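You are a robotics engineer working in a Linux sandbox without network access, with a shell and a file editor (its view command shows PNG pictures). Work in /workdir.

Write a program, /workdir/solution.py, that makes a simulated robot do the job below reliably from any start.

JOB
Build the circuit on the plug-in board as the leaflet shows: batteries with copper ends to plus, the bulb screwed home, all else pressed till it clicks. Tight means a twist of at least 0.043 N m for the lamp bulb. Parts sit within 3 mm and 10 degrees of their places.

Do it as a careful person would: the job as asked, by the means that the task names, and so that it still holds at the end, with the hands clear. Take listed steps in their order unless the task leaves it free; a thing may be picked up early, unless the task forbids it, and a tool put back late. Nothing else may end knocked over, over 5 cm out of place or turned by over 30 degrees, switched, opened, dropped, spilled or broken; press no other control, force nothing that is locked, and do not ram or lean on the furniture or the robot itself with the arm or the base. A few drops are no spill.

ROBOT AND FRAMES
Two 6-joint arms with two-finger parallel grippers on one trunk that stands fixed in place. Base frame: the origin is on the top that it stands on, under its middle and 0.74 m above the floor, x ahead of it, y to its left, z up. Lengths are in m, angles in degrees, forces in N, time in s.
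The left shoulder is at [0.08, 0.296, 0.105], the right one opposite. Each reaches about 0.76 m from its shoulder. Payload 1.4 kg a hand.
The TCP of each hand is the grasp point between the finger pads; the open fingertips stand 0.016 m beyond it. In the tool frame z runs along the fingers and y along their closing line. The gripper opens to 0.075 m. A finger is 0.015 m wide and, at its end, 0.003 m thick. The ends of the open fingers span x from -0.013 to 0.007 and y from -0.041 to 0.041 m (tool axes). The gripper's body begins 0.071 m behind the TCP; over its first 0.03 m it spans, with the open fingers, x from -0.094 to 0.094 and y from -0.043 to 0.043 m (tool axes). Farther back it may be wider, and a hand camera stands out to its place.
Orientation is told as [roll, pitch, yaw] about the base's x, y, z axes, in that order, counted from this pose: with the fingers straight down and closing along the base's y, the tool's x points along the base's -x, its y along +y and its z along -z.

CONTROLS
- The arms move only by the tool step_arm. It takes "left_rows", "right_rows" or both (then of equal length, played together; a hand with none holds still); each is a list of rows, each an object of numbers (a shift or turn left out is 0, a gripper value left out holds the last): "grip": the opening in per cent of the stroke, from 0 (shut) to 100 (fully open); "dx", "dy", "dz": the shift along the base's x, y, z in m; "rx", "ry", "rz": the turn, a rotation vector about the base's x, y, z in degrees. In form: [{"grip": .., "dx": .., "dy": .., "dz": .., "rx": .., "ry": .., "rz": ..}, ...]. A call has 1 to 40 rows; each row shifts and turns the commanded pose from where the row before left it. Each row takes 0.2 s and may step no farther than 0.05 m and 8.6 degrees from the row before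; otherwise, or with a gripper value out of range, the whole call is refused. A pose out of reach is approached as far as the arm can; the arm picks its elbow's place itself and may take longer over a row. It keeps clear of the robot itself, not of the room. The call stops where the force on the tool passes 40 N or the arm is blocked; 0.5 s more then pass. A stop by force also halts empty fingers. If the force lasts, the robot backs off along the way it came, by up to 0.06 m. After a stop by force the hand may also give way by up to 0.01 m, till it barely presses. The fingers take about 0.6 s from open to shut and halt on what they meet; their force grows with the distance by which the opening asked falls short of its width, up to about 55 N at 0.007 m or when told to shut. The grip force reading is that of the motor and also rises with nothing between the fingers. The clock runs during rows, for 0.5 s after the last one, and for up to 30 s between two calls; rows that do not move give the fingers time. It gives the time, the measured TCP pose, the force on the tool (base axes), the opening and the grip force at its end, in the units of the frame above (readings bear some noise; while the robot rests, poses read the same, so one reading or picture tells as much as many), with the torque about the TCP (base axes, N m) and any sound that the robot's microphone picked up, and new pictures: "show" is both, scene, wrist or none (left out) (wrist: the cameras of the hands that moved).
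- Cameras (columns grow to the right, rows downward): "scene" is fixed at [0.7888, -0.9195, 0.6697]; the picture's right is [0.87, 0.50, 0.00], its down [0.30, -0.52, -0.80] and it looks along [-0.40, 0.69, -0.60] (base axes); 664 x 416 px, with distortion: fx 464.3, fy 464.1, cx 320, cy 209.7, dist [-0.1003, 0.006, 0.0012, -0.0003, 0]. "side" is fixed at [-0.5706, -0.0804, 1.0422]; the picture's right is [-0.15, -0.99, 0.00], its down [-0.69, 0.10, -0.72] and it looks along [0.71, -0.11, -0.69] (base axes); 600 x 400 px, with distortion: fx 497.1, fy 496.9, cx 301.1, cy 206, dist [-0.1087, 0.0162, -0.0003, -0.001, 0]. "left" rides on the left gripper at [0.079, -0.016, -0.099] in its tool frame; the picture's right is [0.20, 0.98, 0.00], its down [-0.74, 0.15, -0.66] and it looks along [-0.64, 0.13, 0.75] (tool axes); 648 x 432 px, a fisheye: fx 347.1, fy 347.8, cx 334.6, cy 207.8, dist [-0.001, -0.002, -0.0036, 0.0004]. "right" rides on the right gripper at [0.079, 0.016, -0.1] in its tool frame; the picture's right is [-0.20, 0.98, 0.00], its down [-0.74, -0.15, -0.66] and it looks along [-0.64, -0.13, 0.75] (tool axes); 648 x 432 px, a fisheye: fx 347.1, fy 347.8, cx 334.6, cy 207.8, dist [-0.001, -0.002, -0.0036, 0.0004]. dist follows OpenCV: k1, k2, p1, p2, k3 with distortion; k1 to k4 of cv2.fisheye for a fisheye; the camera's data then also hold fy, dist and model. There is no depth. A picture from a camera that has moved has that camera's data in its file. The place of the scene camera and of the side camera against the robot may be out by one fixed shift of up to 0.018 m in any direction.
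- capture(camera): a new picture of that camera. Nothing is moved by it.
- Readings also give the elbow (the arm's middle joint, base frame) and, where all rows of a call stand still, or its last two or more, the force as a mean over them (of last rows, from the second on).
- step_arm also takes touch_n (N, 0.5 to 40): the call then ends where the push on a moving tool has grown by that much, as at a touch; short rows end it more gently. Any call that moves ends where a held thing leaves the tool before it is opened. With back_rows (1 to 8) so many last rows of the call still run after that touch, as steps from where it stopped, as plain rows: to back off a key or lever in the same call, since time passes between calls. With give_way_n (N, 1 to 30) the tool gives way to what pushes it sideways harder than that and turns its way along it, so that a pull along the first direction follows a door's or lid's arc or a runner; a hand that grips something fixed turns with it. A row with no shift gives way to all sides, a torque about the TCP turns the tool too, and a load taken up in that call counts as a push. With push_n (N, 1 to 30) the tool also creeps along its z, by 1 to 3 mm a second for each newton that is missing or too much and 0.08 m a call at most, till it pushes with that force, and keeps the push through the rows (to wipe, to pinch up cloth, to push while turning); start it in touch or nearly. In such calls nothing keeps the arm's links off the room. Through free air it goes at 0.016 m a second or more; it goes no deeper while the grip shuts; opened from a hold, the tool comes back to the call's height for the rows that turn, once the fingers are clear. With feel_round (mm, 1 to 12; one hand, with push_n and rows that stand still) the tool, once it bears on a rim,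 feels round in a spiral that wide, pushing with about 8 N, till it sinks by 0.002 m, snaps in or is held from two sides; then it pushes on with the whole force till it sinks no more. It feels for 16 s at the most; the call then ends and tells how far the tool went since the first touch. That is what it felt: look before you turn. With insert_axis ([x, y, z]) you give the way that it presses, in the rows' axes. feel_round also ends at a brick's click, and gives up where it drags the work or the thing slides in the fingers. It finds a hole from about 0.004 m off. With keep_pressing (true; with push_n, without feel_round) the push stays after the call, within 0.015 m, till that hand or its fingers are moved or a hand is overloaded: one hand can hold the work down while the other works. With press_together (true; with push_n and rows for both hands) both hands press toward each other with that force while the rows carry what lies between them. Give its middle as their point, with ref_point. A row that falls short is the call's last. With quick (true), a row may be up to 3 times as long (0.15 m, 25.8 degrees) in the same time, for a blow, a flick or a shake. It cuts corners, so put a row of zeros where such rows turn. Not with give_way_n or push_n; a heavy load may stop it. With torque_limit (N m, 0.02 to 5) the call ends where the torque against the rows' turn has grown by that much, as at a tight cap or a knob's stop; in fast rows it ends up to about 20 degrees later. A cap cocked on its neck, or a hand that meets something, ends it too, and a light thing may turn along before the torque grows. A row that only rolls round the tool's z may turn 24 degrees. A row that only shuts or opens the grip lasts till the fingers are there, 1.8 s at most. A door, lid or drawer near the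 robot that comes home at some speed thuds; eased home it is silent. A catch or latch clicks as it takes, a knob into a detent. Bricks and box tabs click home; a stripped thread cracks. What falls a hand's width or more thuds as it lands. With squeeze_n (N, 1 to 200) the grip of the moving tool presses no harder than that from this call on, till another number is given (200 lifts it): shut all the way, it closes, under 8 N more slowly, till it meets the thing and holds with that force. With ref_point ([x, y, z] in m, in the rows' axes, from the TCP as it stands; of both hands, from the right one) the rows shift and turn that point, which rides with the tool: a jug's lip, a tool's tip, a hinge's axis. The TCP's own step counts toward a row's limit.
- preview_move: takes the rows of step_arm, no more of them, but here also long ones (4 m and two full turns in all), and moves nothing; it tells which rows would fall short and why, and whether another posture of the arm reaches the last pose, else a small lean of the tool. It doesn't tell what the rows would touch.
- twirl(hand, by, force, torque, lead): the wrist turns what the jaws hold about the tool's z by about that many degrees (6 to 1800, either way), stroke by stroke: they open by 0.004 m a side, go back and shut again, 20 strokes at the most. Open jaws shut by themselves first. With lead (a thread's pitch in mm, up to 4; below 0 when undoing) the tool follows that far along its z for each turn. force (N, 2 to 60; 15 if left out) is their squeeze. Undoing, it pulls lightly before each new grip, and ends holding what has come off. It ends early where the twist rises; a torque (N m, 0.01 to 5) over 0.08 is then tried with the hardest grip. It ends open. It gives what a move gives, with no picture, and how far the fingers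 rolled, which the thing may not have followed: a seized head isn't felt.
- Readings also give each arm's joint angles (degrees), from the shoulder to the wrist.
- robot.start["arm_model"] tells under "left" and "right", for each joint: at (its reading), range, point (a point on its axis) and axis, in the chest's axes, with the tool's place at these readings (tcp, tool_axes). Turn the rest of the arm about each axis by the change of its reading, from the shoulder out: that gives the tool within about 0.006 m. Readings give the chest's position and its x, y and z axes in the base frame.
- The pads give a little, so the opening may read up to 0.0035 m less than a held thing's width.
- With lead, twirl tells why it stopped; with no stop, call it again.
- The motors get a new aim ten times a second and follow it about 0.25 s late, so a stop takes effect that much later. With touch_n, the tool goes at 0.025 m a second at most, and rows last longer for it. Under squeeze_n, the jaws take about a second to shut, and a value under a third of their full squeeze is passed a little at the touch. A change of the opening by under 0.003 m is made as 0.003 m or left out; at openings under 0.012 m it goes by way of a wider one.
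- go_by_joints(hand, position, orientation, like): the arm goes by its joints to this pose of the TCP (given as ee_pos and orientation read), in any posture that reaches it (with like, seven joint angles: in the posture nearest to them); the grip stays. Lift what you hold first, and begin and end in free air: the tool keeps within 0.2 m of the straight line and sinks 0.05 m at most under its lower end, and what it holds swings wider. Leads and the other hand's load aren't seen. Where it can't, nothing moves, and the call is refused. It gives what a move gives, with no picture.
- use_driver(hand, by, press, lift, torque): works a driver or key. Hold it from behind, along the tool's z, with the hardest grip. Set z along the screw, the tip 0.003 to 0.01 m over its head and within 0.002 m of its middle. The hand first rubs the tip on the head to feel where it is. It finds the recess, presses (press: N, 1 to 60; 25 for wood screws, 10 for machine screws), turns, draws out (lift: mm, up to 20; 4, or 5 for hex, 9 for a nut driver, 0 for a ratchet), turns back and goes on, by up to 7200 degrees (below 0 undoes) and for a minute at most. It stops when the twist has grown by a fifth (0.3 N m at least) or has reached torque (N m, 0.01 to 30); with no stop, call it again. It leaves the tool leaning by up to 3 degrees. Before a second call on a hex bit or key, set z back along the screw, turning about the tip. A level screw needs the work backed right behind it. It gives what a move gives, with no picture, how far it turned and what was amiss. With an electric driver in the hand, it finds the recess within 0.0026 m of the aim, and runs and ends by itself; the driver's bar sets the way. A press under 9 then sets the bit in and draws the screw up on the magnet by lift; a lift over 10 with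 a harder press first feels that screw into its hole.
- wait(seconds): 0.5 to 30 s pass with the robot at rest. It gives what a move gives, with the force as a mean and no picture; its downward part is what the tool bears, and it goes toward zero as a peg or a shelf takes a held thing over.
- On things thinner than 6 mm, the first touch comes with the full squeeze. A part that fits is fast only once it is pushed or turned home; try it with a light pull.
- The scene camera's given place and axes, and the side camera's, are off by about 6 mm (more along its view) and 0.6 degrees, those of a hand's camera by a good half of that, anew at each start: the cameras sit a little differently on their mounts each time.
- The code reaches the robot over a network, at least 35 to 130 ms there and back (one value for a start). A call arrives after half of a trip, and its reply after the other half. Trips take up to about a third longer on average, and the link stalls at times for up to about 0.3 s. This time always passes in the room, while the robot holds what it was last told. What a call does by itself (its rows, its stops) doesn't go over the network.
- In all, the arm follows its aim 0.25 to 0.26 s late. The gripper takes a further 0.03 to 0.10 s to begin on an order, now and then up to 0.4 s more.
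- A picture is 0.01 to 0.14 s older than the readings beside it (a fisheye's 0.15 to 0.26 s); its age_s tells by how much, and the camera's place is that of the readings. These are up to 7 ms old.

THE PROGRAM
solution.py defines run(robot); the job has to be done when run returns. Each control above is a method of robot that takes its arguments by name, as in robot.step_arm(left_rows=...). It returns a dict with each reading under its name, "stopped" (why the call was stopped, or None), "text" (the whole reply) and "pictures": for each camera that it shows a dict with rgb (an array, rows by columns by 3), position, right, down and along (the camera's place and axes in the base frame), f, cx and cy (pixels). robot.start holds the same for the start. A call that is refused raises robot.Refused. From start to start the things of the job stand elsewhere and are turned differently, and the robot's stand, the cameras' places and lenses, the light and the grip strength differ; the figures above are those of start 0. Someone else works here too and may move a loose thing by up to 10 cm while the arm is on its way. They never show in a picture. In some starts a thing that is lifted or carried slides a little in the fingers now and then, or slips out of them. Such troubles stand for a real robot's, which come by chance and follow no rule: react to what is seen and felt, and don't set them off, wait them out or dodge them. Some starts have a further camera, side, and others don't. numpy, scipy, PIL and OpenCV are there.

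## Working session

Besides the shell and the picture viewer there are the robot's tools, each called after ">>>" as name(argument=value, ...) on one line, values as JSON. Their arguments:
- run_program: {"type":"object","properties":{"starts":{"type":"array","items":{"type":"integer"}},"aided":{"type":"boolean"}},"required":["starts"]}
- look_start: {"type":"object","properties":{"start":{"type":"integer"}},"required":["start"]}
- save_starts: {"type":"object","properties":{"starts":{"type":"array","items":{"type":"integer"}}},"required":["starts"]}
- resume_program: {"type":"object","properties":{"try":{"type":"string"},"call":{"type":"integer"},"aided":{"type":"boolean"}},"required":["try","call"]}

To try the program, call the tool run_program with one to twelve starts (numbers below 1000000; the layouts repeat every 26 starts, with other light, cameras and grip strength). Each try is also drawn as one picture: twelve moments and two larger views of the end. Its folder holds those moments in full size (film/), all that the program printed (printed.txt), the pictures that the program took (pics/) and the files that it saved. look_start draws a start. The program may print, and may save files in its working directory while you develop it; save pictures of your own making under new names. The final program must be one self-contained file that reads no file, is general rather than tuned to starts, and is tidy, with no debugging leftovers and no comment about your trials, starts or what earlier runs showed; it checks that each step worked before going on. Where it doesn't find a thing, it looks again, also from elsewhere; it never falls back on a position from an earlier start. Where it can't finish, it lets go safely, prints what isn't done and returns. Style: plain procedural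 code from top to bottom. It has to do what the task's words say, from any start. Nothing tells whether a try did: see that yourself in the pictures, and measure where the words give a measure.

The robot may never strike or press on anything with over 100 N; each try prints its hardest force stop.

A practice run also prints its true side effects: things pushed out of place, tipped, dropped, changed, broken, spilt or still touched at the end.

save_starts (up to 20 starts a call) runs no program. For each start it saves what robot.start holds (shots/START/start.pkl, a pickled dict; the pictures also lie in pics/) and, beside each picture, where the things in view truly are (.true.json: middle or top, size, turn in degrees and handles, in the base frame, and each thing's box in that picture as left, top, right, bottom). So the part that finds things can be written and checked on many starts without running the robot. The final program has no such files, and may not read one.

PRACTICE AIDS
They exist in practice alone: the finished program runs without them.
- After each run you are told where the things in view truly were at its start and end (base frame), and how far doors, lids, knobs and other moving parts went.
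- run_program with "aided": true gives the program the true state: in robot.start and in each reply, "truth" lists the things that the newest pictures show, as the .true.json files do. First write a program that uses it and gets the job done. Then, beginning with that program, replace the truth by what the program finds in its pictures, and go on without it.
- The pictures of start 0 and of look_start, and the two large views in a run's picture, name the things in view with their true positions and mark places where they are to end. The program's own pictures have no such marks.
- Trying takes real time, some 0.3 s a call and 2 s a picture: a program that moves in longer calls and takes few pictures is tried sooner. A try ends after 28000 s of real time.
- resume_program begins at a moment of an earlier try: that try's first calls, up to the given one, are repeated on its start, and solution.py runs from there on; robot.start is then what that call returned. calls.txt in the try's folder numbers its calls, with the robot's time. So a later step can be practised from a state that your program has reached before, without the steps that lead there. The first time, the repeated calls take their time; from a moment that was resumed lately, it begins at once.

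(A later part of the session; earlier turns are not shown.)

```bash
cd /workdir/dev && cat p7_*.py p8_*.py
```

```text
# ---------------------------------------------------------------- choosing a grip

BLOCKS = ("switch", "lamp", "motor", "buzzer", "link")
PAD = 0.007  # the middle of the pads' touch lies so far beyond the TCP
BRUSH = 0.004  # open fingertips may be aimed so far into the top that a part lies on
BERTH = 0.015  # the room that the hand's body and its camera should have
HOPELESS = 260  # the cost from which a plan is given up
LEAD_IN = np.array([0.5, 0, 0, 0, 0.7, 0.7])  # joints that hardly turn come from one side, which takes up their play


def grips(kind):
    """Ways to hold a part: the tool's pose in the part's frame, the width held, the opening to come with, a cost."""
    tilts, pad = range(-140, 141, 5), shift(z=-PAD)
    if kind in BLOCKS:
        spots = [(shift(z=0.0125) @ turn("z", yaw), 0.022, 0.038, 0) for yaw in (0, 180)]
        spots += [(shift(z=0.0125) @ turn("z", yaw), 0.05, 0.064, 25) for yaw in (90, 270)]
    elif kind == "battery":
        tilts = range(-60, 61, 5)
        spots = [(shift(x) @ turn("x", roll) @ turn("z", yaw) @ shift(z=0.004), 0.0135, 0.024, 1500 * abs(x))
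                 for x in (0, -0.005, 0.005) for roll in range(-60, 61, 5) for yaw in (0, 180)]
        spots += [(shift(z=0.003) @ turn("z", yaw), 0.0486, 0.062, 25) for yaw in (90, 270)]
    elif kind == "bulb":
        pad = shift(0.003, 0, -0.004)
        spots = [(shift(z=0.0253) @ turn("z", yaw), 0.02, 0.036, 0) for yaw in range(0, 360, 15)]
    else:
        tilts = range(-80, 81, 5)
        spots = [(shift(z=0.0185) @ turn("z", yaw), 0.0145, 0.03, 0) for yaw in range(0, 360, 15)]
    tools = [turn("y", tilt) @ FINGERS_DOWN @ pad for tilt in tilts]
    return [SimpleNamespace(tool=spot @ tool, width=width, opening=opening, cost=cost)
            for spot, width, opening, cost in spots for tool in tools]


def likenesses(kind, pose):
    """All the poses in which a part is the same as in this one."""
    if kind in BLOCKS:
        return [pose, pose @ turn("z", 180)]
    return [pose @ turn("x" if kind == "battery" else "z", angle) for angle in range(0, 360, 10)]


def slant(tool):
    return np.degrees(np.arccos(np.clip(-tool[2, 2], -1, 1)))


def short_of(arm, tool, way, share):
    """The posture so many times the way back from a pose."""
    q = posture(arm, shift(*(way * share)) @ tool, -2.0)
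    return None if q is None else q + LEAD_IN * share


def approach(walls, arm, tool, opening, lift):
    """The way by which the open fingers best come to a pose that the tool can be lifted from, and its cost."""
    q, best = posture(arm, tool), None
    if q is None or posture(arm, shift(z=lift) @ tool, 0.0) is None:
        return None
    there = rooms(walls, arm, q, opening, grace=BRUSH)
    for back in (-tool[:3, 2], tool[:3, :3] @ (tool[2, :3] * (1, 0, 1))) if there[0] > 0.0005 else ():
        way = back * 0.03 / max(back[2], 0.5 * np.linalg.norm(back))
        postures = [short_of(arm, tool, way, share) for share in (0.3, 0.7, 1.4)]
        if any(other is None for other in postures):
            continue
        least, berth = np.min([there] + [rooms(walls, arm, other, opening, grace=BRUSH) for other in postures], axis=0)
        margin = np.minimum(np.array([q, *postures]) - JOINT_LOW, JOINT_HIGH - np.array([q, *postures])).min()
        cost = (slant(tool) + 2 * max(0, 6 - margin) + max(0, 42 - q[2]) + abs(q[5]) / 30
                + 5000 * max(0, 0.006 - least) + 4000 * max(0, BERTH - berth))
        if least > 0.0005 and (best is None or cost < best.cost - 1):
            best = SimpleNamespace(way=way, cost=cost, berth=berth)
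    return best


def plan_setting(walls, arm, tool, opening, goals, limit=HOPELESS):
    """Of several poses for a part that is held with the tool at this pose in its frame, the least awkward."""
    best = None
    for goal in sorted(goals, key=lambda goal: slant(goal @ tool)):
        if slant(goal @ tool) > min(65, limit):
            break
        setting = approach(walls, arm, goal @ tool, opening, 0.035)
        if setting and setting.cost < limit:
            best, setting.goal, limit = setting, goal, setting.cost
    return best


def plan_grip(job, arm, part, goals=()):
    """The least awkward grip with which a part can be taken and set down at one of these poses; None if there's none."""
    put(part, max(likenesses(part.kind, place(part)), key=lambda pose: round(pose[2, 2], 3)), part.base)
    walls, start, best, limit = obstacles(job, arm, [part]), place(part), None, HOPELESS
    for grip in sorted(grips(part.kind), key=lambda grip: slant(start @ grip.tool) + grip.cost):
        tool = start @ grip.tool
        if slant(tool) + grip.cost > min(100, limit):
            break
        if any(distance < 0.004 and angle < 9 for distance, angle in (apart(tool, other) for other in part.failed)):
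            continue
        taking = approach(walls, arm, tool, grip.opening, 0.012)
        cost = limit if taking is None else grip.cost + taking.cost
        if cost < limit and goals:
            setting = plan_setting(walls, arm, grip.tool, grip.opening, goals, 2 * (limit - cost))
            cost = limit if setting is None else cost + setting.cost / 2
        if cost < limit:
            grip.way, grip.berth, grip.cost = taking.way, taking.berth, cost
            best, limit = grip, cost
    return best


# ---------------------------------------------------------------- taking a part and setting it down

FIRM, SLIPPED = spread(0.7, 1, 0.7, 0.1, 0.15, 0.1), spread(5, 1.5, 5, 0.3, 12, 0.3)
LYING, SEATED = spread(4, 4, 2, 3, 3, 6), spread(0.5, 0.5, 2.5, 0.5, 0.5, 1)
RIM = {"battery": 0.013, "bulb": 0.010, "propeller": 0.009, **dict.fromkeys(BLOCKS, 0.012)}  # first touch over the seat
SQUEEZE = {"bulb": 15}
HOVER = np.array([0, 0, 0.018])
TRIALS = np.array([(0, 0), (0, 0), (0, 0), (1.3, 0), (-1.3, 0), (0, 1.3), (0, -1.3), (2.4, 0), (-2.4, 0)]) / 1000


def keep_in_sight(job, view, thing):
    """Follows the board or a holder; a move that is more than a correction calls for a new plan."""
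    before = thing.pose
    if not follow(job, view, thing):
        thing.sure = False
        raise Trouble(f"the {thing.kind} isn't where it was")
    distance, angle = apart(before, thing.pose)
    if distance > 0.02 or angle > 8:
        thing.sure = False
        raise Trouble(f"the {thing.kind} has moved")


def absent(job, view, part, found):
    """Tells whether a picture leaves no doubt that a part isn't where it is thought to be."""
    bare = see_through(view, [(place(part), SHAPES[part.kind])], scene(job, [part]))
    return bare > 0.6 and found.colour < 0.55 or found.count > 40 and found.share < 0.2 and found.colour < 0.12


def watch(job, arm, part):
    """Corrects the pose of a part that the hand is about to take, or has just let go of."""
    view = look(job, arm)
    if part.base is not None:
        keep_in_sight(job, view, root(part))
    doubt = SEATED if part.seated else LYING if part.base is None else CLOSE
    found = refit_part(job, view, part, shift(*place(part)[:3, 3]), doubt)
    if absent(job, view, part, found):
        raise lose(job, part, "isn't where it was")
    if (doubt is not CLOSE or part.kind == "battery") and found.share > 0.38:
        put(part, found.pose, part.base)


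def take(job, arm, part, grip):
    """Closes the fingers on a part."""
    def spot():
        return place(part) @ grip.tool

    open_to(job, arm, grip.opening)
    part.failed.append(spot())
    travel(job, arm, short_of(arm, spot(), grip.way, 1.4))
    part.failed.pop()
    watch(job, arm, part)
    move(job, arm, short_of(arm, spot(), grip.way, 0.7))
    watch(job, arm, part)
    q = posture(arm, spot(), -2.0)
    if q is None or rooms(obstacles(job, arm, [part]), arm, q, grip.opening)[1] < min(grip.berth, BERTH) - 0.008:
        raise Trouble(f"the {part.kind} needs another grip")
    move(job, arm, short_of(arm, spot(), grip.way, 0.35), q)
    if apart(spot(), arm.pose)[0] > 0.0025:
        slide(job, arm, spot())
    if apart(spot(), arm.pose)[0] < 0.01:
        play(job, arm, [{"grip": 0}, {}], squeeze_n=SQUEEZE.get(part.kind, 200))
    if abs(arm.gap - grip.width + 0.001) > 0.003:
        part.failed.append(spot())
        empty, root(part).sure = arm.gap < 0.006, False
        let_go(job, arm, grip.opening, grip.way)
        if empty or part.base is None:
            raise lose(job, part, "has been missed")
        raise Trouble(f"the {part.kind} couldn't be gripped")
    miss = to_vector(inverse(spot()) @ arm.pose) * (1, 0, 1, 0, 1, 0)
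    part.pose, part.base, part.grip, part.askew = inverse(grip.tool @ from_vector(miss)), arm, grip, False
    arm.aim = arm.q


def let_go(job, arm, opening, way):
    """Opens the fingers and draws them back."""
    for part in held(job, arm):
        put(part, place(part), None)
    open_to(job, arm, opening)
    arm.aim = arm.q
    postures = [q for share in (0.4, 0.8, 1.2) if (q := posture(arm, shift(*(way * share)) @ arm.pose, -2.0)) is not None]
    move(job, arm, *postures or [arm.q - (0, 4, 0, 0, 0, 0)])


def leave_in_seat(job, arm, part, seat):
    height = 0 if part.home else height_over(job, seat, place(part))
    pose = min(likenesses(part.kind, shift(z=height) @ seat), key=lambda pose: apart(job.board.pose @ pose, place(part))[1])
    part.pose, part.base = pose, job.board
    let_go(job, arm, part.grip.opening, part.grip.way)


def lift(job, arm):
    postures = [q for height in (0.012, 0.024, 0.036) if (q := posture(arm, shift(z=height) @ arm.pose, -2.0)) is not None]
    last = postures[-1] if postures else arm.q
    move(job, arm, *postures, last - (0, 3 - len(postures), 0, 0, 0, 0))


def see_in_hand(job, arm, view, part, wary):
    """The pose of the held part; one that has slid in the fingers calls for a new plan."""
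    def support(found):
        return found.share ** 2 * found.count

    pad, known = arm.pose @ shift(z=PAD), part.pose
    firm = slipped = refit_part(job, view, part, pad, FIRM)
    for angle, span in product((0, -15, 15, -30, 30, -45, 45), (0, 30)) if firm.share < 0.45 or wary else ():
        part.pose = shift(z=PAD) @ turn("y", angle) @ shift(z=-PAD) @ known
        slipped = max(slipped, refit_part(job, view, part, pad, SLIPPED, span), key=support)
    part.pose = known
    if slipped.share > 0.45 and support(slipped) > (1.4 if wary else 2) * support(firm) + 5:
        put(part, slipped.pose, arm)
        raise Trouble(f"the {part.kind} has slid in the fingers")
    if firm.count > 25 and firm.share < 0.25 and firm.colour < 0.5:
        part.askew = True
        raise Trouble(f"the {part.kind} isn't held as it should be")
    return firm.pose


def height_over(job, seat, pose):
    return (inverse(job.board.pose) @ pose)[2, 3] - seat[2, 3]


def insert(job, arm, part, goal):
    """Brings the held part over a pose on the board and lowers it till it has entered."""
    rim, in_hand, aside = RIM[part.kind], part.pose, (0, 0)

    def entry():
        return shift(*aside) @ job.board.pose @ shift(z=rim) @ goal @ inverse(in_hand)

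    def sight(wary=False):
        view = look(job, arm)
        keep_in_sight(job, view, job.board)
        return view, see_in_hand(job, arm, view, part, wary)

    travel(job, arm, short_of(arm, entry(), HOVER, 1.4))
    in_hand = inverse(arm.pose) @ sight()[1]
    for misses, trial in enumerate(TRIALS):
        aside = turn("z", heading(arm.pose))[:2, :2] @ trial
        move(job, arm, short_of(arm, entry(), HOVER, 0.6))
        in_hand = inverse(arm.pose) @ sight(misses == 7)[1]
        for share in (0.35, 0.15):
            move(job, arm, short_of(arm, entry(), HOVER, share))
        job.sounds = ""
        move(job, arm, short_of(arm, entry(), HOVER, 0), posture(arm, shift(z=-0.009) @ entry(), -2.0), pace=0.004,
             touching=True)
        if height_over(job, goal, arm.pose @ in_hand) < rim - 0.003:
            part.pose, part.seated = in_hand, True
            return
        view, seen = sight()
        line = seen[:3, 3] - view.pose[:3, 3]
        if line[2] < -0.4 * np.linalg.norm(line):
            seen = shift(*(line * np.clip((rim - height_over(job, goal, seen)) / line[2], -0.04, 0.04))) @ seen
        put(part, seen, arm)
        in_hand = part.pose
        move(job, arm, short_of(arm, entry(), HOVER, 1.2))
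    part.askew = True
    raise Trouble(f"the {part.kind} doesn't enter its seat")


# ---------------------------------------------------------------- pressing and screwing home

STIFFNESS = np.array([80, 80, 80, 10, 10, 10])  # of the joints, in N m per rad
NOTCH = 7  # degrees between the postures of a stroke


def straining(arm, q, force):
    """How far past a posture the joints have to be aimed to press straight down with this force."""
    heights = np.array([carry(tool_pose(arm.hand, q + step), (0, 0, PAD))[2] for step in np.radians(1) * np.eye(7, 6)])
    return np.degrees(force * (heights[6] - heights[:6]) / np.radians(np.radians(1)) / STIFFNESS)


def press_home(job, arm, part, seat):
    """Presses the held part down ever harder till it clicks; tells whether it did."""
    home = posture(arm, shift(z=-height_over(job, seat, place(part))) @ arm.pose, -2.0)
    for force in (14, 22, 29, 35):
        if "snap" in job.sounds or home is None:
            break
        if not move(job, arm, home + straining(arm, home, force), pace=0.02, touching=True):
            break
    slide(job, arm, shift(z=0.001) @ true_tool(arm.hand, arm.q if home is None else home, arm.errors), pace=0.03)
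    return "snap" in job.sounds


def stroke(job, arm, bulb, tool, sink=0.0):
    """Postures that turn the tool clockwise round the seated bulb as far as it can go."""
    walls, postures = obstacles(job, arm, [bulb]), []
    axis = job.board.pose @ shift(*carry(inverse(job.board.pose) @ place(bulb), (0, 0, 0.025)))
    for angle in range(0, 240, NOTCH):
        q = posture(arm, axis @ turn("z", -angle) @ shift(z=-sink * (1 + angle / 800)) @ inverse(axis) @ tool, 0.0)
        if q is None or angle and (abs(q - postures[-1]).max() > 15 or clearance(walls, arm, q, bulb.grip.opening) < 0.002):
            break
        postures.append(q)
    return postures


def turning_grip(job, arm, bulb):
    """The upright grip on the seated bulb from which the longest stroke can be made."""
    walls, plans = obstacles(job, arm, [bulb]), []
    for grip in grips("bulb"):
        tool = place(bulb) @ grip.tool
        if slant(tool) < 3 and (taking := approach(walls, arm, tool, grip.opening, 0.012)):
            grip.way, grip.cost = taking.way, -len(stroke(job, arm, bulb, tool))
            plans.append(grip)
    if not plans:
        raise Trouble("the bulb can't be gripped from above")
    return min(plans, key=lambda grip: grip.cost)


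def twist(job, arm, bulb, leg):
    """Makes a stroke, so many notches at a time; gives the angle and whether the pads began to wander on the glass."""
    postures, middle = stroke(job, arm, bulb, arm.pose, 0.003), (0, 0, 0.025)
    start = carry(place(bulb), middle)
    for done in range(0, len(postures), leg):
        move(job, arm, *postures[done:done + leg], touching=True)
        if abs((carry(place(bulb), middle) - start) @ level(arm.pose)[:3, 0]) > 0.004:
            return NOTCH * done, True
    return NOTCH * len(postures), False


def screw_home(job, arm, bulb, seat):
    """Screws the held bulb in, stroke by stroke, till it sinks no more and the pads slip on it; tells whether it did."""
    record, turned, slips = [], 0, 0
    for _ in range(16):
        height = height_over(job, seat, place(bulb))
        low = bool(record) and height < 0.002
        stays = any(turned - angle > 350 and before - height < 0.0007 for angle, before in record[1:])
        record.append((turned, height))
        angle, slipped = twist(job, arm, bulb, 2 if height < 0.0022 else 12)
        turned, slips = turned + angle, slips + (slipped and height < 0.001)
        if low and (stays or slips >= 2):
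            return True
        leave_in_seat(job, arm, bulb, seat)
        take(job, arm, bulb, turning_grip(job, arm, bulb))
    return False
```

```bash
cd /workdir/dev && cat p9a_*.py p9b_*.py; cat tail.py wraps.py resume.py build.sh build2.sh drop.py t19.py
```

```text
# ---------------------------------------------------------------- parts that have gone astray

ASTRAY = spread(12, 12, 3, 12, 12, 20)
ROLLS = {"battery": [0], "bulb": [0, 77], "propeller": [0, 30, 130, 180], **dict.fromkeys(BLOCKS, [0, 55, 90, 135, 180])}


def corners_of(kind, pose):
    return carry(pose, np.vstack([part.corners for part in SHAPES[kind]]))


def resting(kind, attitude, spot):
    """The pose in which a part that is turned like this rests on a spot."""
    corners = corners_of(kind, attitude)
    return shift(*spot - np.r_[(corners.min(0) + corners.max(0))[:2] / 2, corners[:, 2].min()]) @ attitude


def ground_under(job, point):
    top = np.array([point[0], point[1], 0.1])
    return max(0.0, 0.1 - cast(top, np.array([[0.0, 0, -1]]), scene(job))[0][0])


def patches(job, arm, view, kind, near):
    """Spots where the picture shows a part's colour that no known thing accounts for, the likeliest first."""
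    colour, eye = SHAPES[kind][0].colour, view.pose[:3, 3]
    pixels = np.stack(np.meshgrid(*(np.arange(side) for side in view.size)), -1)[::2, ::2]
    lines = sight_lines(view, pixels)
    distance, seen = cast(eye, lines, [*scene(job), *view.hand])
    distance = np.minimum(distance, eye[2] / np.maximum(-lines[:, 2], 1e-3))
    reachable = np.linalg.norm((eye + lines * distance[:, None] - arm_foot(arm.hand))[:, :2], axis=1) < 0.82
    alike = (likeness(TONES, colour) > 0.05) & ~np.isin(NAMES, ("table", "wood", "white")) | (np.array(NAMES) == "hand")
    known = cv2.dilate(np.uint8(alike[seen] | ~reachable).reshape(pixels.shape[:2]), np.ones((5, 5), np.uint8))
    odd = np.linalg.norm(view.tone - tone(cv2.medianBlur(np.uint8(view.rgb), 151 if view.fisheye else 41)), axis=2) > 0.025
    mask = np.uint8((odd & (likeness(view.tone, colour) > 0.1))[::2, ::2] & (known == 0))
    mask = cv2.morphologyEx(mask, cv2.MORPH_OPEN, np.ones((3, 3) if view.fisheye else (2, 2), np.uint8))
    _, _, statistics, middles = cv2.connectedComponentsWithStats(mask)
    usual, spots = np.prod(np.sort(np.ptp(SHAPES[kind][0].corners, axis=0))[1:]), []
    for area, middle in zip(statistics[1:, cv2.CC_STAT_AREA], middles[1:]):
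        ground = ground_under(job, on_level(view, 2 * middle, 0.03))
        point = on_level(view, 2 * middle, ground + 0.01)
        size = np.log(area * (2 * np.linalg.norm(point - eye) / view.focal[0]) ** 2 / usual)
        if -2 < size < 1.6:
            spots.append((abs(size) + 4 * np.linalg.norm((point - near)[:2]), point - (0, 0, 0.01)))
    return [spot for _, spot in sorted(spots, key=lambda pair: pair[0])]


def identify(job, view, part, spot, seat):
    """Fits a part to a spot in all the ways it may lie, and in its holder or seat; tells whether it is there."""
    attitudes = [turn("x", roll) for roll in ROLLS[part.kind]] + [turn("y", 90)] * (part.kind in BLOCKS)
    guesses = [(resting(part.kind, turn("z", yaw) @ attitude, spot), None, ASTRAY)
               for attitude in attitudes for yaw in range(0, 360, 30)]
    guesses += [(shift(z=0.003) @ seat @ turn("z", yaw), job.board, SEATED)
                for yaw in (range(0, 120, 10) if part.kind == "propeller" else [0])]
    fits = []
    for part.pose, part.base, doubt in guesses + [(*part.origin, CLOSE)]:
        if np.linalg.norm((place(part)[:3, 3] - spot)[:2]) < 0.04:
            found = refit_part(job, view, part, shift(*corners_of(part.kind, place(part)).mean(0)), doubt)
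            fits.append((merit(found) * (1 if part.base is None else 1.15), found, part.base))
    _, found, base = max(fits, key=lambda entry: entry[0])
    if found.count < 30 or found.share < 0.55 or found.colour < 0.55:
        return False
    put(part, found.pose, base)
    part.seated = base is job.board
    return True


def find_part(job, arm, part, seat):
    near, visited = place(part)[:3, 3] * (1, 1, 0) + (0, 0, 0.02), []
    for view in search_views(job, arm, near):
        for spot in patches(job, arm, view, part.kind, near)[:4]:
            if any(np.linalg.norm(spot - other) < 0.015 for other in visited):
                continue
            visited.append(spot)
            for close in views_from(job, arm, vantages(job, arm, spot, (0.18, 0.24, 0.3))[:1]):
                if in_picture(close, project(close, job.board.pose[:3, 3]), 60):
                    follow(job, close, job.board)
                for point in patches(job, arm, close, part.kind, spot)[:2]:
                    if identify(job, close, part, point, seat):
                        job.things.append(part)
                        return
    put(part, shift(*near), None)
    raise Trouble(f"the {part.kind} can't be found")


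def free_spots(job, arm):
    """The roomiest bare spots between the things and the robot, where the table is sure to be."""
    corners = [corners_of(thing.kind, place(thing))[:, :2] for thing in job.things if thing.kind in SEATS]
    hull = ConvexHull(np.vstack(corners + [arm_foot(hand)[:2] for hand in SIDE])).equations
    walls, points, spots = obstacles(job, arm), np.pad(TABLE[::3, ::3].reshape(-1, 2), ((0, 0), (0, 1))), []
    room = np.min([distances(walls, points + (0, 0, z)) for z in (0.005, 0.07, 0.14)], axis=0)
    inside = 0.045 - (points[:, :2] @ hull[:, :2].T + hull[:, 2]).max(1)
    radius = np.linalg.norm((points - arm_foot(arm.hand))[:, :2], axis=1)
    score = np.minimum(room, 0.1) - 0.3 * np.maximum(abs(radius - 0.32) - 0.08, 0) - (np.minimum(room, inside) < 0.04)
    while len(spots) < 5 and (not spots or score.max() > -0.5):
        spots.append(points[score.argmax()])
        score[np.linalg.norm(points - spots[-1], axis=1) < 0.07] = -2
    return spots


def set_down(job, arm, part, goals=()):
    """Lays the held part on the table in one of these poses, or else turned as little as may be."""
    walls, tool, attitude = obstacles(job, arm), inverse(part.pose), shift(*-place(part)[:3, 3]) @ place(part)
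    anyhow = [[resting(part.kind, turn("z", yaw) @ turn("y", lean) @ attitude, spot)
               for yaw in range(0, 360, 20) for lean in (0, -30, 30)] for spot in free_spots(job, arm)]
    settings = (plan_setting(walls, arm, tool, part.grip.opening, choices, 200) for choices in [goals, *anyhow])
    setting = next(filter(None, settings), None)
    if setting is None:
        raise Trouble(f"there is no place for the {part.kind}")
    travel(job, arm, short_of(arm, setting.goal @ tool, HOVER, 1.8))
    move(job, arm, short_of(arm, setting.goal @ tool, HOVER, 0.6))
    slide(job, arm, shift(z=-0.002) @ setting.goal @ tool, pace=0.004)
    let_go(job, arm, part.grip.opening, setting.way)
    lose(job, part, "has been laid down")


def stations(job, arm, part, goals):
    """Poses on the table for a part, first those from which it is most easily brought to one of the goals."""
    pose, base, rated = part.pose, part.base, []
    roll = {"battery": 0, "bulb": 77, "propeller": 0}.get(part.kind, 90)
    for spot, yaw in product(free_spots(job, arm), range(0, 360, 20)):
        station = resting(part.kind, turn("z", yaw) @ turn("x", roll), spot)
        put(part, station, None)
        grip = plan_grip(job, arm, part, goals)
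        rated.append((grip.cost if grip else 999, station))
    part.pose, part.base = pose, base
    return [station for _, station in sorted(rated, key=lambda pair: pair[0])]


def turn_over(job, arm, part, goals):
    """Lays a part that can't be taken straight to its seat on a free spot, in a pose that is closer to that."""
    for station in stations(job, arm, part, goals):
        choices = likenesses(part.kind, station)
        if grip := plan_grip(job, arm, part, choices):
            take(job, arm, part, grip)
            lift(job, arm)
            return set_down(job, arm, part, choices)
    raise Trouble(f"the {part.kind} can't be gripped")


# ---------------------------------------------------------------- the job

# The leaflet's steps, each with the part's place on the board and its height over the board's top when home (mm).
STEPS = [("battery", -12, 69, 11.4), ("battery", -74, 69, 11.4), ("switch", 68, 69, 0), ("lamp", 48, 23, 0),
         ("link", -48, 23, 0), ("link", 48, -23, 0), ("motor", -48, -23, 0), ("buzzer", 48, -69, 0), ("link", -48, -69, 0),
         ("bulb", 48, 23, 21), ("propeller", -48, -23, 47)]


def fetch(job, arm, kind, seat):
    """Takes a part of this kind: one that is seated or astray before those in the holders; None if it needs turning."""
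    find_holders(job, arm, [])
    parts = [thing for thing in job.things if thing.kind == kind and not thing.home]
    parts = [part for part in parts if part.seated] or [part for part in parts if part.base is None] or parts
    if not parts:
        raise Trouble(f"there is no {kind}")
    for stand in [root(part) for part in parts]:
        if not stand.sure and stand.kind in SEATS:
            inspect(job, arm, stand)
    goals = likenesses(kind, job.board.pose @ seat)
    for arm.slack in (0.0, 0.004, 0.009) if parts[0].base else (0.0,):
        plans = [(grip, part) for part in parts if (grip := plan_grip(job, arm, part, goals))]
        if plans:
            grip, part = min(plans, key=lambda plan: plan[0].cost)
            take(job, arm, part, grip)
            if not part.seated:
                lift(job, arm)
            return part
    return turn_over(job, arm, parts[0], goals)


def advance(job, arm, kind, seat):
    """Takes a part as far toward its seat as one grip allows; gives the part if it is home."""
    part = held(job, arm)[0] if held(job, arm) else fetch(job, arm, kind, seat)
    if part is None:
        return None
    regripped, arm.slack = part.seated, 0.0
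    if not part.seated:
        if not job.board.sure:
            inspect(job, arm, job.board)
        goals = likenesses(kind, job.board.pose @ seat)
        setting = plan_setting(obstacles(job, arm), arm, inverse(part.pose), part.grip.opening, goals, 200)
        if setting is None or part.askew:
            return set_down(job, arm, part)
        part.grip.way = setting.way
        insert(job, arm, part, inverse(job.board.pose) @ setting.goal)
    if kind == "bulb":
        part.home = screw_home(job, arm, part, seat)
    elif slant(arm.pose) < 14 or regripped:
        part.home = press_home(job, arm, part, seat)
        part.presses += 1
    else:
        slide(job, arm, arm.pose)
    leave_in_seat(job, arm, part, seat)
    watch(job, arm, part)
    part.home |= part.presses > 3 and height_over(job, seat, place(part)) < 0.0012
    return part if part.home else None


def install(job, arm, kind, seat):
    """Gets a part home, whatever happens on the way."""
    job.sounds, troubles = "", []
    for _ in range(20):
        try:
            while job.lost:
                find_part(job, arm, job.lost[0], seat)
                job.lost.pop(0)
            if part := advance(job, arm, kind, seat):
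                return part
        except (Trouble, job.robot.Refused) as trouble:
            troubles.append(str(trouble))
            if troubles.count(str(trouble)) > 4:
                raise
            print(f"{trouble}; trying again")
    raise Trouble(f"the {kind} doesn't go home")


def has_come_loose(job, view, part, seat):
    """Tells whether a picture shows that a part isn't home any more."""
    found = refit_part(job, view, part, shift(*place(part)[:3, 3]), SEATED)
    if absent(found):
        lose(job, part, "is gone")
    elif found.count > 60 and found.share > 0.6 and height_over(job, seat, found.pose) > 0.003:
        put(part, found.pose, job.board)
        part.home = False
    return not part.home


def withdraw(job, arm):
    """Lays down what the hand still holds, and takes the hand clear of everything."""
    for part in held(job, arm):
        with suppress(Trouble, job.robot.Refused):
            let_go(job, arm, part.grip.opening, part.grip.way) if part.seated else set_down(job, arm, part)
    try:
        travel(job, arm, raised_posture(arm))
    except (Trouble, job.robot.Refused):
        move(job, arm, arm.q - (0, 12, 0, 0, 0, 0))


def run(robot):
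    job, done = new_job(robot), {}
    seats = [shift(x / 1000, y / 1000, (BOARD_TOP + z) / 1000) for _, x, y, z in STEPS]
    try:
        arm = survey(job)
        for _ in range(2):
            for step, (kind, *_) in enumerate(STEPS):
                if step not in done:
                    done[step] = install(job, arm, kind, seats[step])
            view = inspect(job, arm, job.board)
            done = {step: part for step, part in done.items() if not has_come_loose(job, view, part, seats[step])}
            if len(done) == len(STEPS):
                break
    except (Trouble, robot.Refused) as trouble:
        print(f"Giving up: {trouble}.")
    for arm in job.arms.values():
        withdraw(job, arm)
    undone = [f"{kind} at ({x}, {y}) mm" for step, (kind, x, y, _) in enumerate(STEPS) if step not in done]
    print("Not done: " + ", ".join(undone) + "." if undone else "The circuit is built.")


# ======== dev tail
import pickle as _pk, time as _tm, traceback as _tb
np.set_printoptions(precision=2, suppress=True, linewidth=170)
_U = np.array([1e3, 1e3, 1e3, 57.3, 57.3, 57.3])
LOG = []; JOB = []
def _snap():
    if not JOB: return None
    j = JOB[0]
    return dict(things=[(t.kind, place(t), None if t.base is None else getattr(t.base, 'kind', 'tool')) for t in j.things], errors={h: a.errors.copy() for h, a in j.arms.items()}, mount={h: a.mount for h, a in j.arms.items()}, cameras=dict(j.cameras))
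def note(*a):
    s = ' '.join(str(np.round(x, 2)) if isinstance(x, (float, np.floating, np.ndarray)) else str(x) for x in a)
    open('notes.txt', 'a').write('%d t%.0f %s\n' % (len(LOG), JOB[0].reading['time_s'] if JOB else 0, s))
class _Proxy:
    def __init__(s, r): s.r = r; s.start = r.start; s.Refused = r.Refused
    def __getattr__(s, n):
        def f(**kw):
            import sys
            st = []; fr = sys._getframe(1)
            while fr and len(st) < 7: st.append(fr.f_code.co_name); fr = fr.f_back
            sn = _snap(); r = getattr(s.r, n)(**kw); r2 = dict(r)
            if r.get('pictures'): r2['pictures'] = {c: dict(p, rgb=cv2.imencode('.png', p['rgb'])[1]) for c, p in r['pictures'].items()}
            LOG.append((n, '<'.join(st), kw, r2, sn))
            ex = {k: v for k, v in r.items() if not k.startswith(('left_', 'right_', 'chest', 'right joints', 'left joints')) and k not in ('text', 'pictures', 'truth', 'time_s') and not k.startswith('stopped in') and v}
            if ex: note('   !', '<'.join(st[:4]), ex)
            return r
        return f
def _wrap(name, show):
    g = globals()
    if name not in g: return
    f = g[name]
    def w(*a, **k):
        try: r = f(*a, **k)
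        except Trouble as e: note(name, 'Trouble:', e); raise
        s = show(r, *a, **k)
        if s is not None: note(name, *s)
        return r
    g[name] = w
def checkpoint(job, name):
    d = dict(vars(job)); d.pop('robot'); d['reading'] = {k: v for k, v in d['reading'].items() if k != 'pictures'}
    _pk.dump(d, open('cp_%s.pkl' % name, 'wb')); note('checkpoint', name)
def restore(robot, path):
    job = SimpleNamespace(robot=robot, **_pk.load(open(glob_one(path), 'rb'))); JOB[:] = [job]
    if 'left_ee_pos' in robot.start: take_reading(job, robot.start)
    job.sounds = ''
    for a in job.arms.values(): a.aim = a.q
    return job
def glob_one(p):
    import glob; return sorted(glob.glob('/workdir/runs/' + p))[-1]
_new_job = new_job
def new_job(robot): JOB[:] = [_new_job(robot)]; return JOB[0]
exec(open('/workdir/dev/wraps.py').read())
_run = run
def run(robot):
    t0 = _tm.time(); c0 = _tm.process_time()
    try: _run(_Proxy(robot))
    except Exception:
        print(_tb.format_exc()[-900:])
        if JOB: checkpoint(JOB[0], 'fail')
    finally:
        LOG.append(('end', '', {}, {}, _snap()))
        _pk.dump(LOG, open('log.pkl', 'wb')); _pk.dump({k: v for k, v in robot.start.items() if k != 'pictures'}, open('start.pkl', 'wb'))
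        if JOB: _pk.dump({h: (a.sightings, a.errors, a.mount) for h, a in JOB[0].arms.items()}, open('cal.pkl', 'wb'))
        print('calls', len(LOG), 'pics', sum(l[0] == 'capture' for l in LOG), 'real %.0f cpu %.0f' % (_tm.time() - t0, _tm.process_time() - c0))
def _f(r): return ('None',) if r is None else (r.pose[:3,3]*1e3, heading(r.pose), 'share', r.share, r.count, 'col', r.colour)
def _pre(name, show):
    g = globals(); f = g[name]
    def w(*a, **k):
        ctx = show(*a, **k)
        try: r = f(*a, **k)
        except Trouble as e: note(name, 'Trouble:', e); raise
        s = ctx(r)
        if s is not None: note(name, *s)
        return r
    g[name] = w
def _ob(job, seat, pose):
    d = difference(job.board.pose @ seat, pose); R = job.board.pose[:3, :3].T
    return np.r_[R @ d[:3], R @ d[3:]] * _U
_wrap('detect', lambda r, view, members, *a, **k: ([n for n in SHAPES if SHAPES[n] is members[0][1]][0], 'wrist' if view.fisheye else 'fixed', *_f(r)))
_wrap('learn', lambda r, job, arm, view, thing, found: (thing.kind, *_f(found), arm.errors[:6]))
_pre('follow', lambda job, view, thing: (lambda r, b=thing.pose: (thing.kind, 'None') if r is None else (thing.kind, to_vector(inverse(b) @ r.pose) * _U, r.share, r.count, r.colour, 'z', r.pose[2, 3] * 1e3)))
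_pre('refit_part', lambda job, view, part, frame, doubt, span=0: (lambda r, b=place(part): None if span or doubt is ASTRAY or doubt is SLIPPED else (part.kind, 'F' if doubt is FIRM else 'S' if doubt is SLIPPED else '', np.r_[frame[:3,:3].T @ difference(b, r.pose)[:3], frame[:3,:3].T @ difference(b, r.pose)[3:]] * _U, r.share, r.count, r.colour)))
_wrap('plan_grip', lambda r, job, arm, part, *a: None if r is None else (part.kind, 'slant', slant(place(part) @ r.skew @ r.tool), 'skew', heading(r.skew), 'cost', r.cost, 'w', r.width * 1e3, 'way', r.way * 1e3))
_pre('take', lambda job, arm, part, grip: (lambda r: (part.kind, 'gap', arm.gap * 1e3, 'miss', to_vector(inverse(grip.tool) @ inverse(part.pose)) * _U)))
_pre('insert', lambda job, arm, part, goal: (lambda r: (part.kind, 'slant', slant(arm.pose), _ob(job, goal, place(part)), 'F', np.array(job.reading[arm.hand + '_force']))))
_pre('press_home', lambda job, arm, part, seat: (lambda r, b=arm.pose: (part.kind, r, _ob(job, seat, place(part))[:3], 'turn', difference(b, arm.pose)[3:] * 57.3, 'F', np.array(job.reading[arm.hand + '_force']))))
_pre('screw_home', lambda job, arm, part, seat: (lambda r: (r,)))
def _mv(job, arm, *p, **k):
    import sys
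    who = sys._getframe(2).f_code.co_name
    def after(r):
        if who in ('press_home',) or who == 'insert' and k.get('touching'):
            return (who, 'z', arm.pose[2, 3] * 1e3, 'sl', slant(arm.pose), 'n', len(p), 'F', np.array(job.reading[arm.hand + '_force']), 'T', np.array(job.reading[arm.hand + '_ft_torque']))
    return after
_pre('move', _mv)
def _inst(job, arm, kind, seat):
    job.step = getattr(job, 'step', -1) + 1; checkpoint(job, 'step%d' % job.step); job.step += 0
    return lambda r: (kind, 'DONE' if r else 'FAILED')
_pre('install', _inst)
_pre('advance', lambda *a: lambda r: (bool(r),))
_wrap('has_come_loose', lambda r, job, view, part, seat: (part.kind, r))
_pre('twist', lambda job, arm, bulb, leg: (lambda r, h=(inverse(job.board.pose) @ place(bulb))[2, 3] - .043: ('h', h * 1e3, leg, r, 'Tz', job.reading[arm.hand + '_ft_torque'][2])))
_wrap('patches', lambda r, job, arm, view, kind, near: (kind, 'wrist' if view.fisheye else 'fixed', len(r), *[np.round(p * 1e3) for p in r[:4]]))
_wrap('identify', lambda r, job, view, part, spot, seat: (part.kind, r, place(part)[:3, 3] * 1e3, 'tilt', np.degrees(np.arccos(np.clip(place(part)[2, 2], -1, 1))), getattr(part.base, 'kind', None)))
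_wrap('set_down', lambda r, job, arm, part, *a: (part.kind, place(part)[:3, 3] * 1e3))


def run(robot):
    """dev: goes on from a checkpoint named in resume.txt; second word = last step"""
    path, *rest = open('/workdir/dev/resume.txt').read().split()
    if path == '-':
        job = new_job(robot); arm = survey(job); job.board.sure = True; first = 0
    else:
        job = restore(robot, path); arm = max(job.arms.values(), key=lambda a: len(a.sightings)); first = getattr(job, 'step', 0)
        job.lost = getattr(job, 'lost', []); job.board.sure = True
        for a in job.arms.values(): a.slack = 0.
        for t in job.things:
            for k, v in dict(sure=False, home=False, seated=False, presses=0, origin=(t.pose, t.base), failed=[]).items():
                if not hasattr(t, k): setattr(t, k, v)
    job.step = first - 1
    for kind, x, y, z in STEPS[first:int(rest[0]) + 1]:
        install(job, arm, kind, shift(x / 1000, y / 1000, (BOARD_TOP + z) / 1000))
    job.step += 1; checkpoint(job, 'end')
    travel(job, arm, raised_posture(arm))
#!/bin/bash
# build.sh final | dev | <experiment file>
cd /workdir/dev
case $1 in
 final) cat p[0-9]*_*.py > ../solution.py;;
 dev) cat p[0-9]*_*.py tail.py > ../solution.py;;
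 *) cat p[0-9]*_*.py $1 tail.py > ../solution.py;;
esac
python -m py_compile ../solution.py && wc -l ../solution.py
#!/bin/bash
cd /workdir/dev; cat p[0-9]*_*.py resume.py drop.py tail.py > ../solution.py; python -m py_compile ../solution.py


DROP = eval(open('/workdir/dev/drop.txt').read())
_travel = travel
def travel(job, arm, goal):
    if held(job, arm) and DROP.get(job.step) and goal is not None:
        modes = DROP[job.step]; mode = modes.pop(0); path = route(job, arm, goal)
        if mode == 'mid': move(job, arm, (arm.q + path[0]) / 2 if len(path) == 1 else path[0], pace=0.04)
        if mode == 'hover': move(job, arm, *path, pace=0.04)
        note('DROP', mode, arm.pose[:3, 3] * 1e3)
        job.robot.step_arm(**{arm.hand + '_rows': [{'grip': 60}, {}]})
        play(job, arm, [{'dz': 0.01}, {'grip': 0}])
    _travel(job, arm, goal)
from t12 import *
class R: pass
def fake(i):
    r=R(); r.start=load(i); job=new_job(r); TP=true_poses(i); job.board=new_thing(job,'board',TP['board'])
    arm=job.arms['left' if TP['board'][1,3]>0 else 'right']
    for a in job.arms.values(): a.q=raised_posture(a); a.pose=tool_pose(a.hand,a.q)
    new_thing(job,'leaflet',TP['leaflet'] if 'leaflet' in TP else TP['board']@shift(0,.26))
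    for k in SEATS:
        if SEATS[k]:
            h=new_thing(job,k,TP[k])
            for (o,_),(p,*_) in zip(stocked(k)[1:],SEATS[k]): new_thing(job,p,o,h)
    return job,arm
G=[('battery',-12,69,33.4),('battery',-74,69,33.4),('switch',68,69,22),('lamp',48,23,22),('link',-48,23,22),('link',48,-23,22),('motor',-48,-23,22),('buzzer',48,-69,22),('link',-48,-69,22),('bulb',48,23,48),('propeller',-48,-23,69)]
if __name__=='__main__':
  for i in range(int(sys.argv[1]),26,2):
    job,arm=fake(i); s='%2d'%i; t0=time.time()
    for k,*g in G:
        g=job.board.pose@shift(*np.array(g)/1e3); goals=likenesses(k,g)
        for arm.slack in (0,.004,.009):
            o=[(b,p) for p in job.things if p.kind==k and not p.home and (b:=plan_grip(job,arm,p,goals))]
            if o: break
        if arm.slack: s+=' SLACK%.0f'%(arm.slack*1e3)
        if not o: s+=' %s NONE '%k[:3]; continue
        b,p=min(o,key=lambda x:x[0].cost); w=obstacles(job,arm,[p]); st=plan_setting(w,arm,b.tool,b.opening,goals,200)
        s+=' %s %2.0f/%2.0f%s'%(k[:3],slant(place(p)@b.skew@b.tool),slant(st.goal@b.tool),'L' if b.width>.04 else ' ')
        if k=='battery': s+='s%3.0f c%3.0f'%(heading(b.skew),b.cost)
        put(p,st.goal,job.board); p.home=True
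    print(s,'%.0fs'%(time.time()-t0),flush=True)
```

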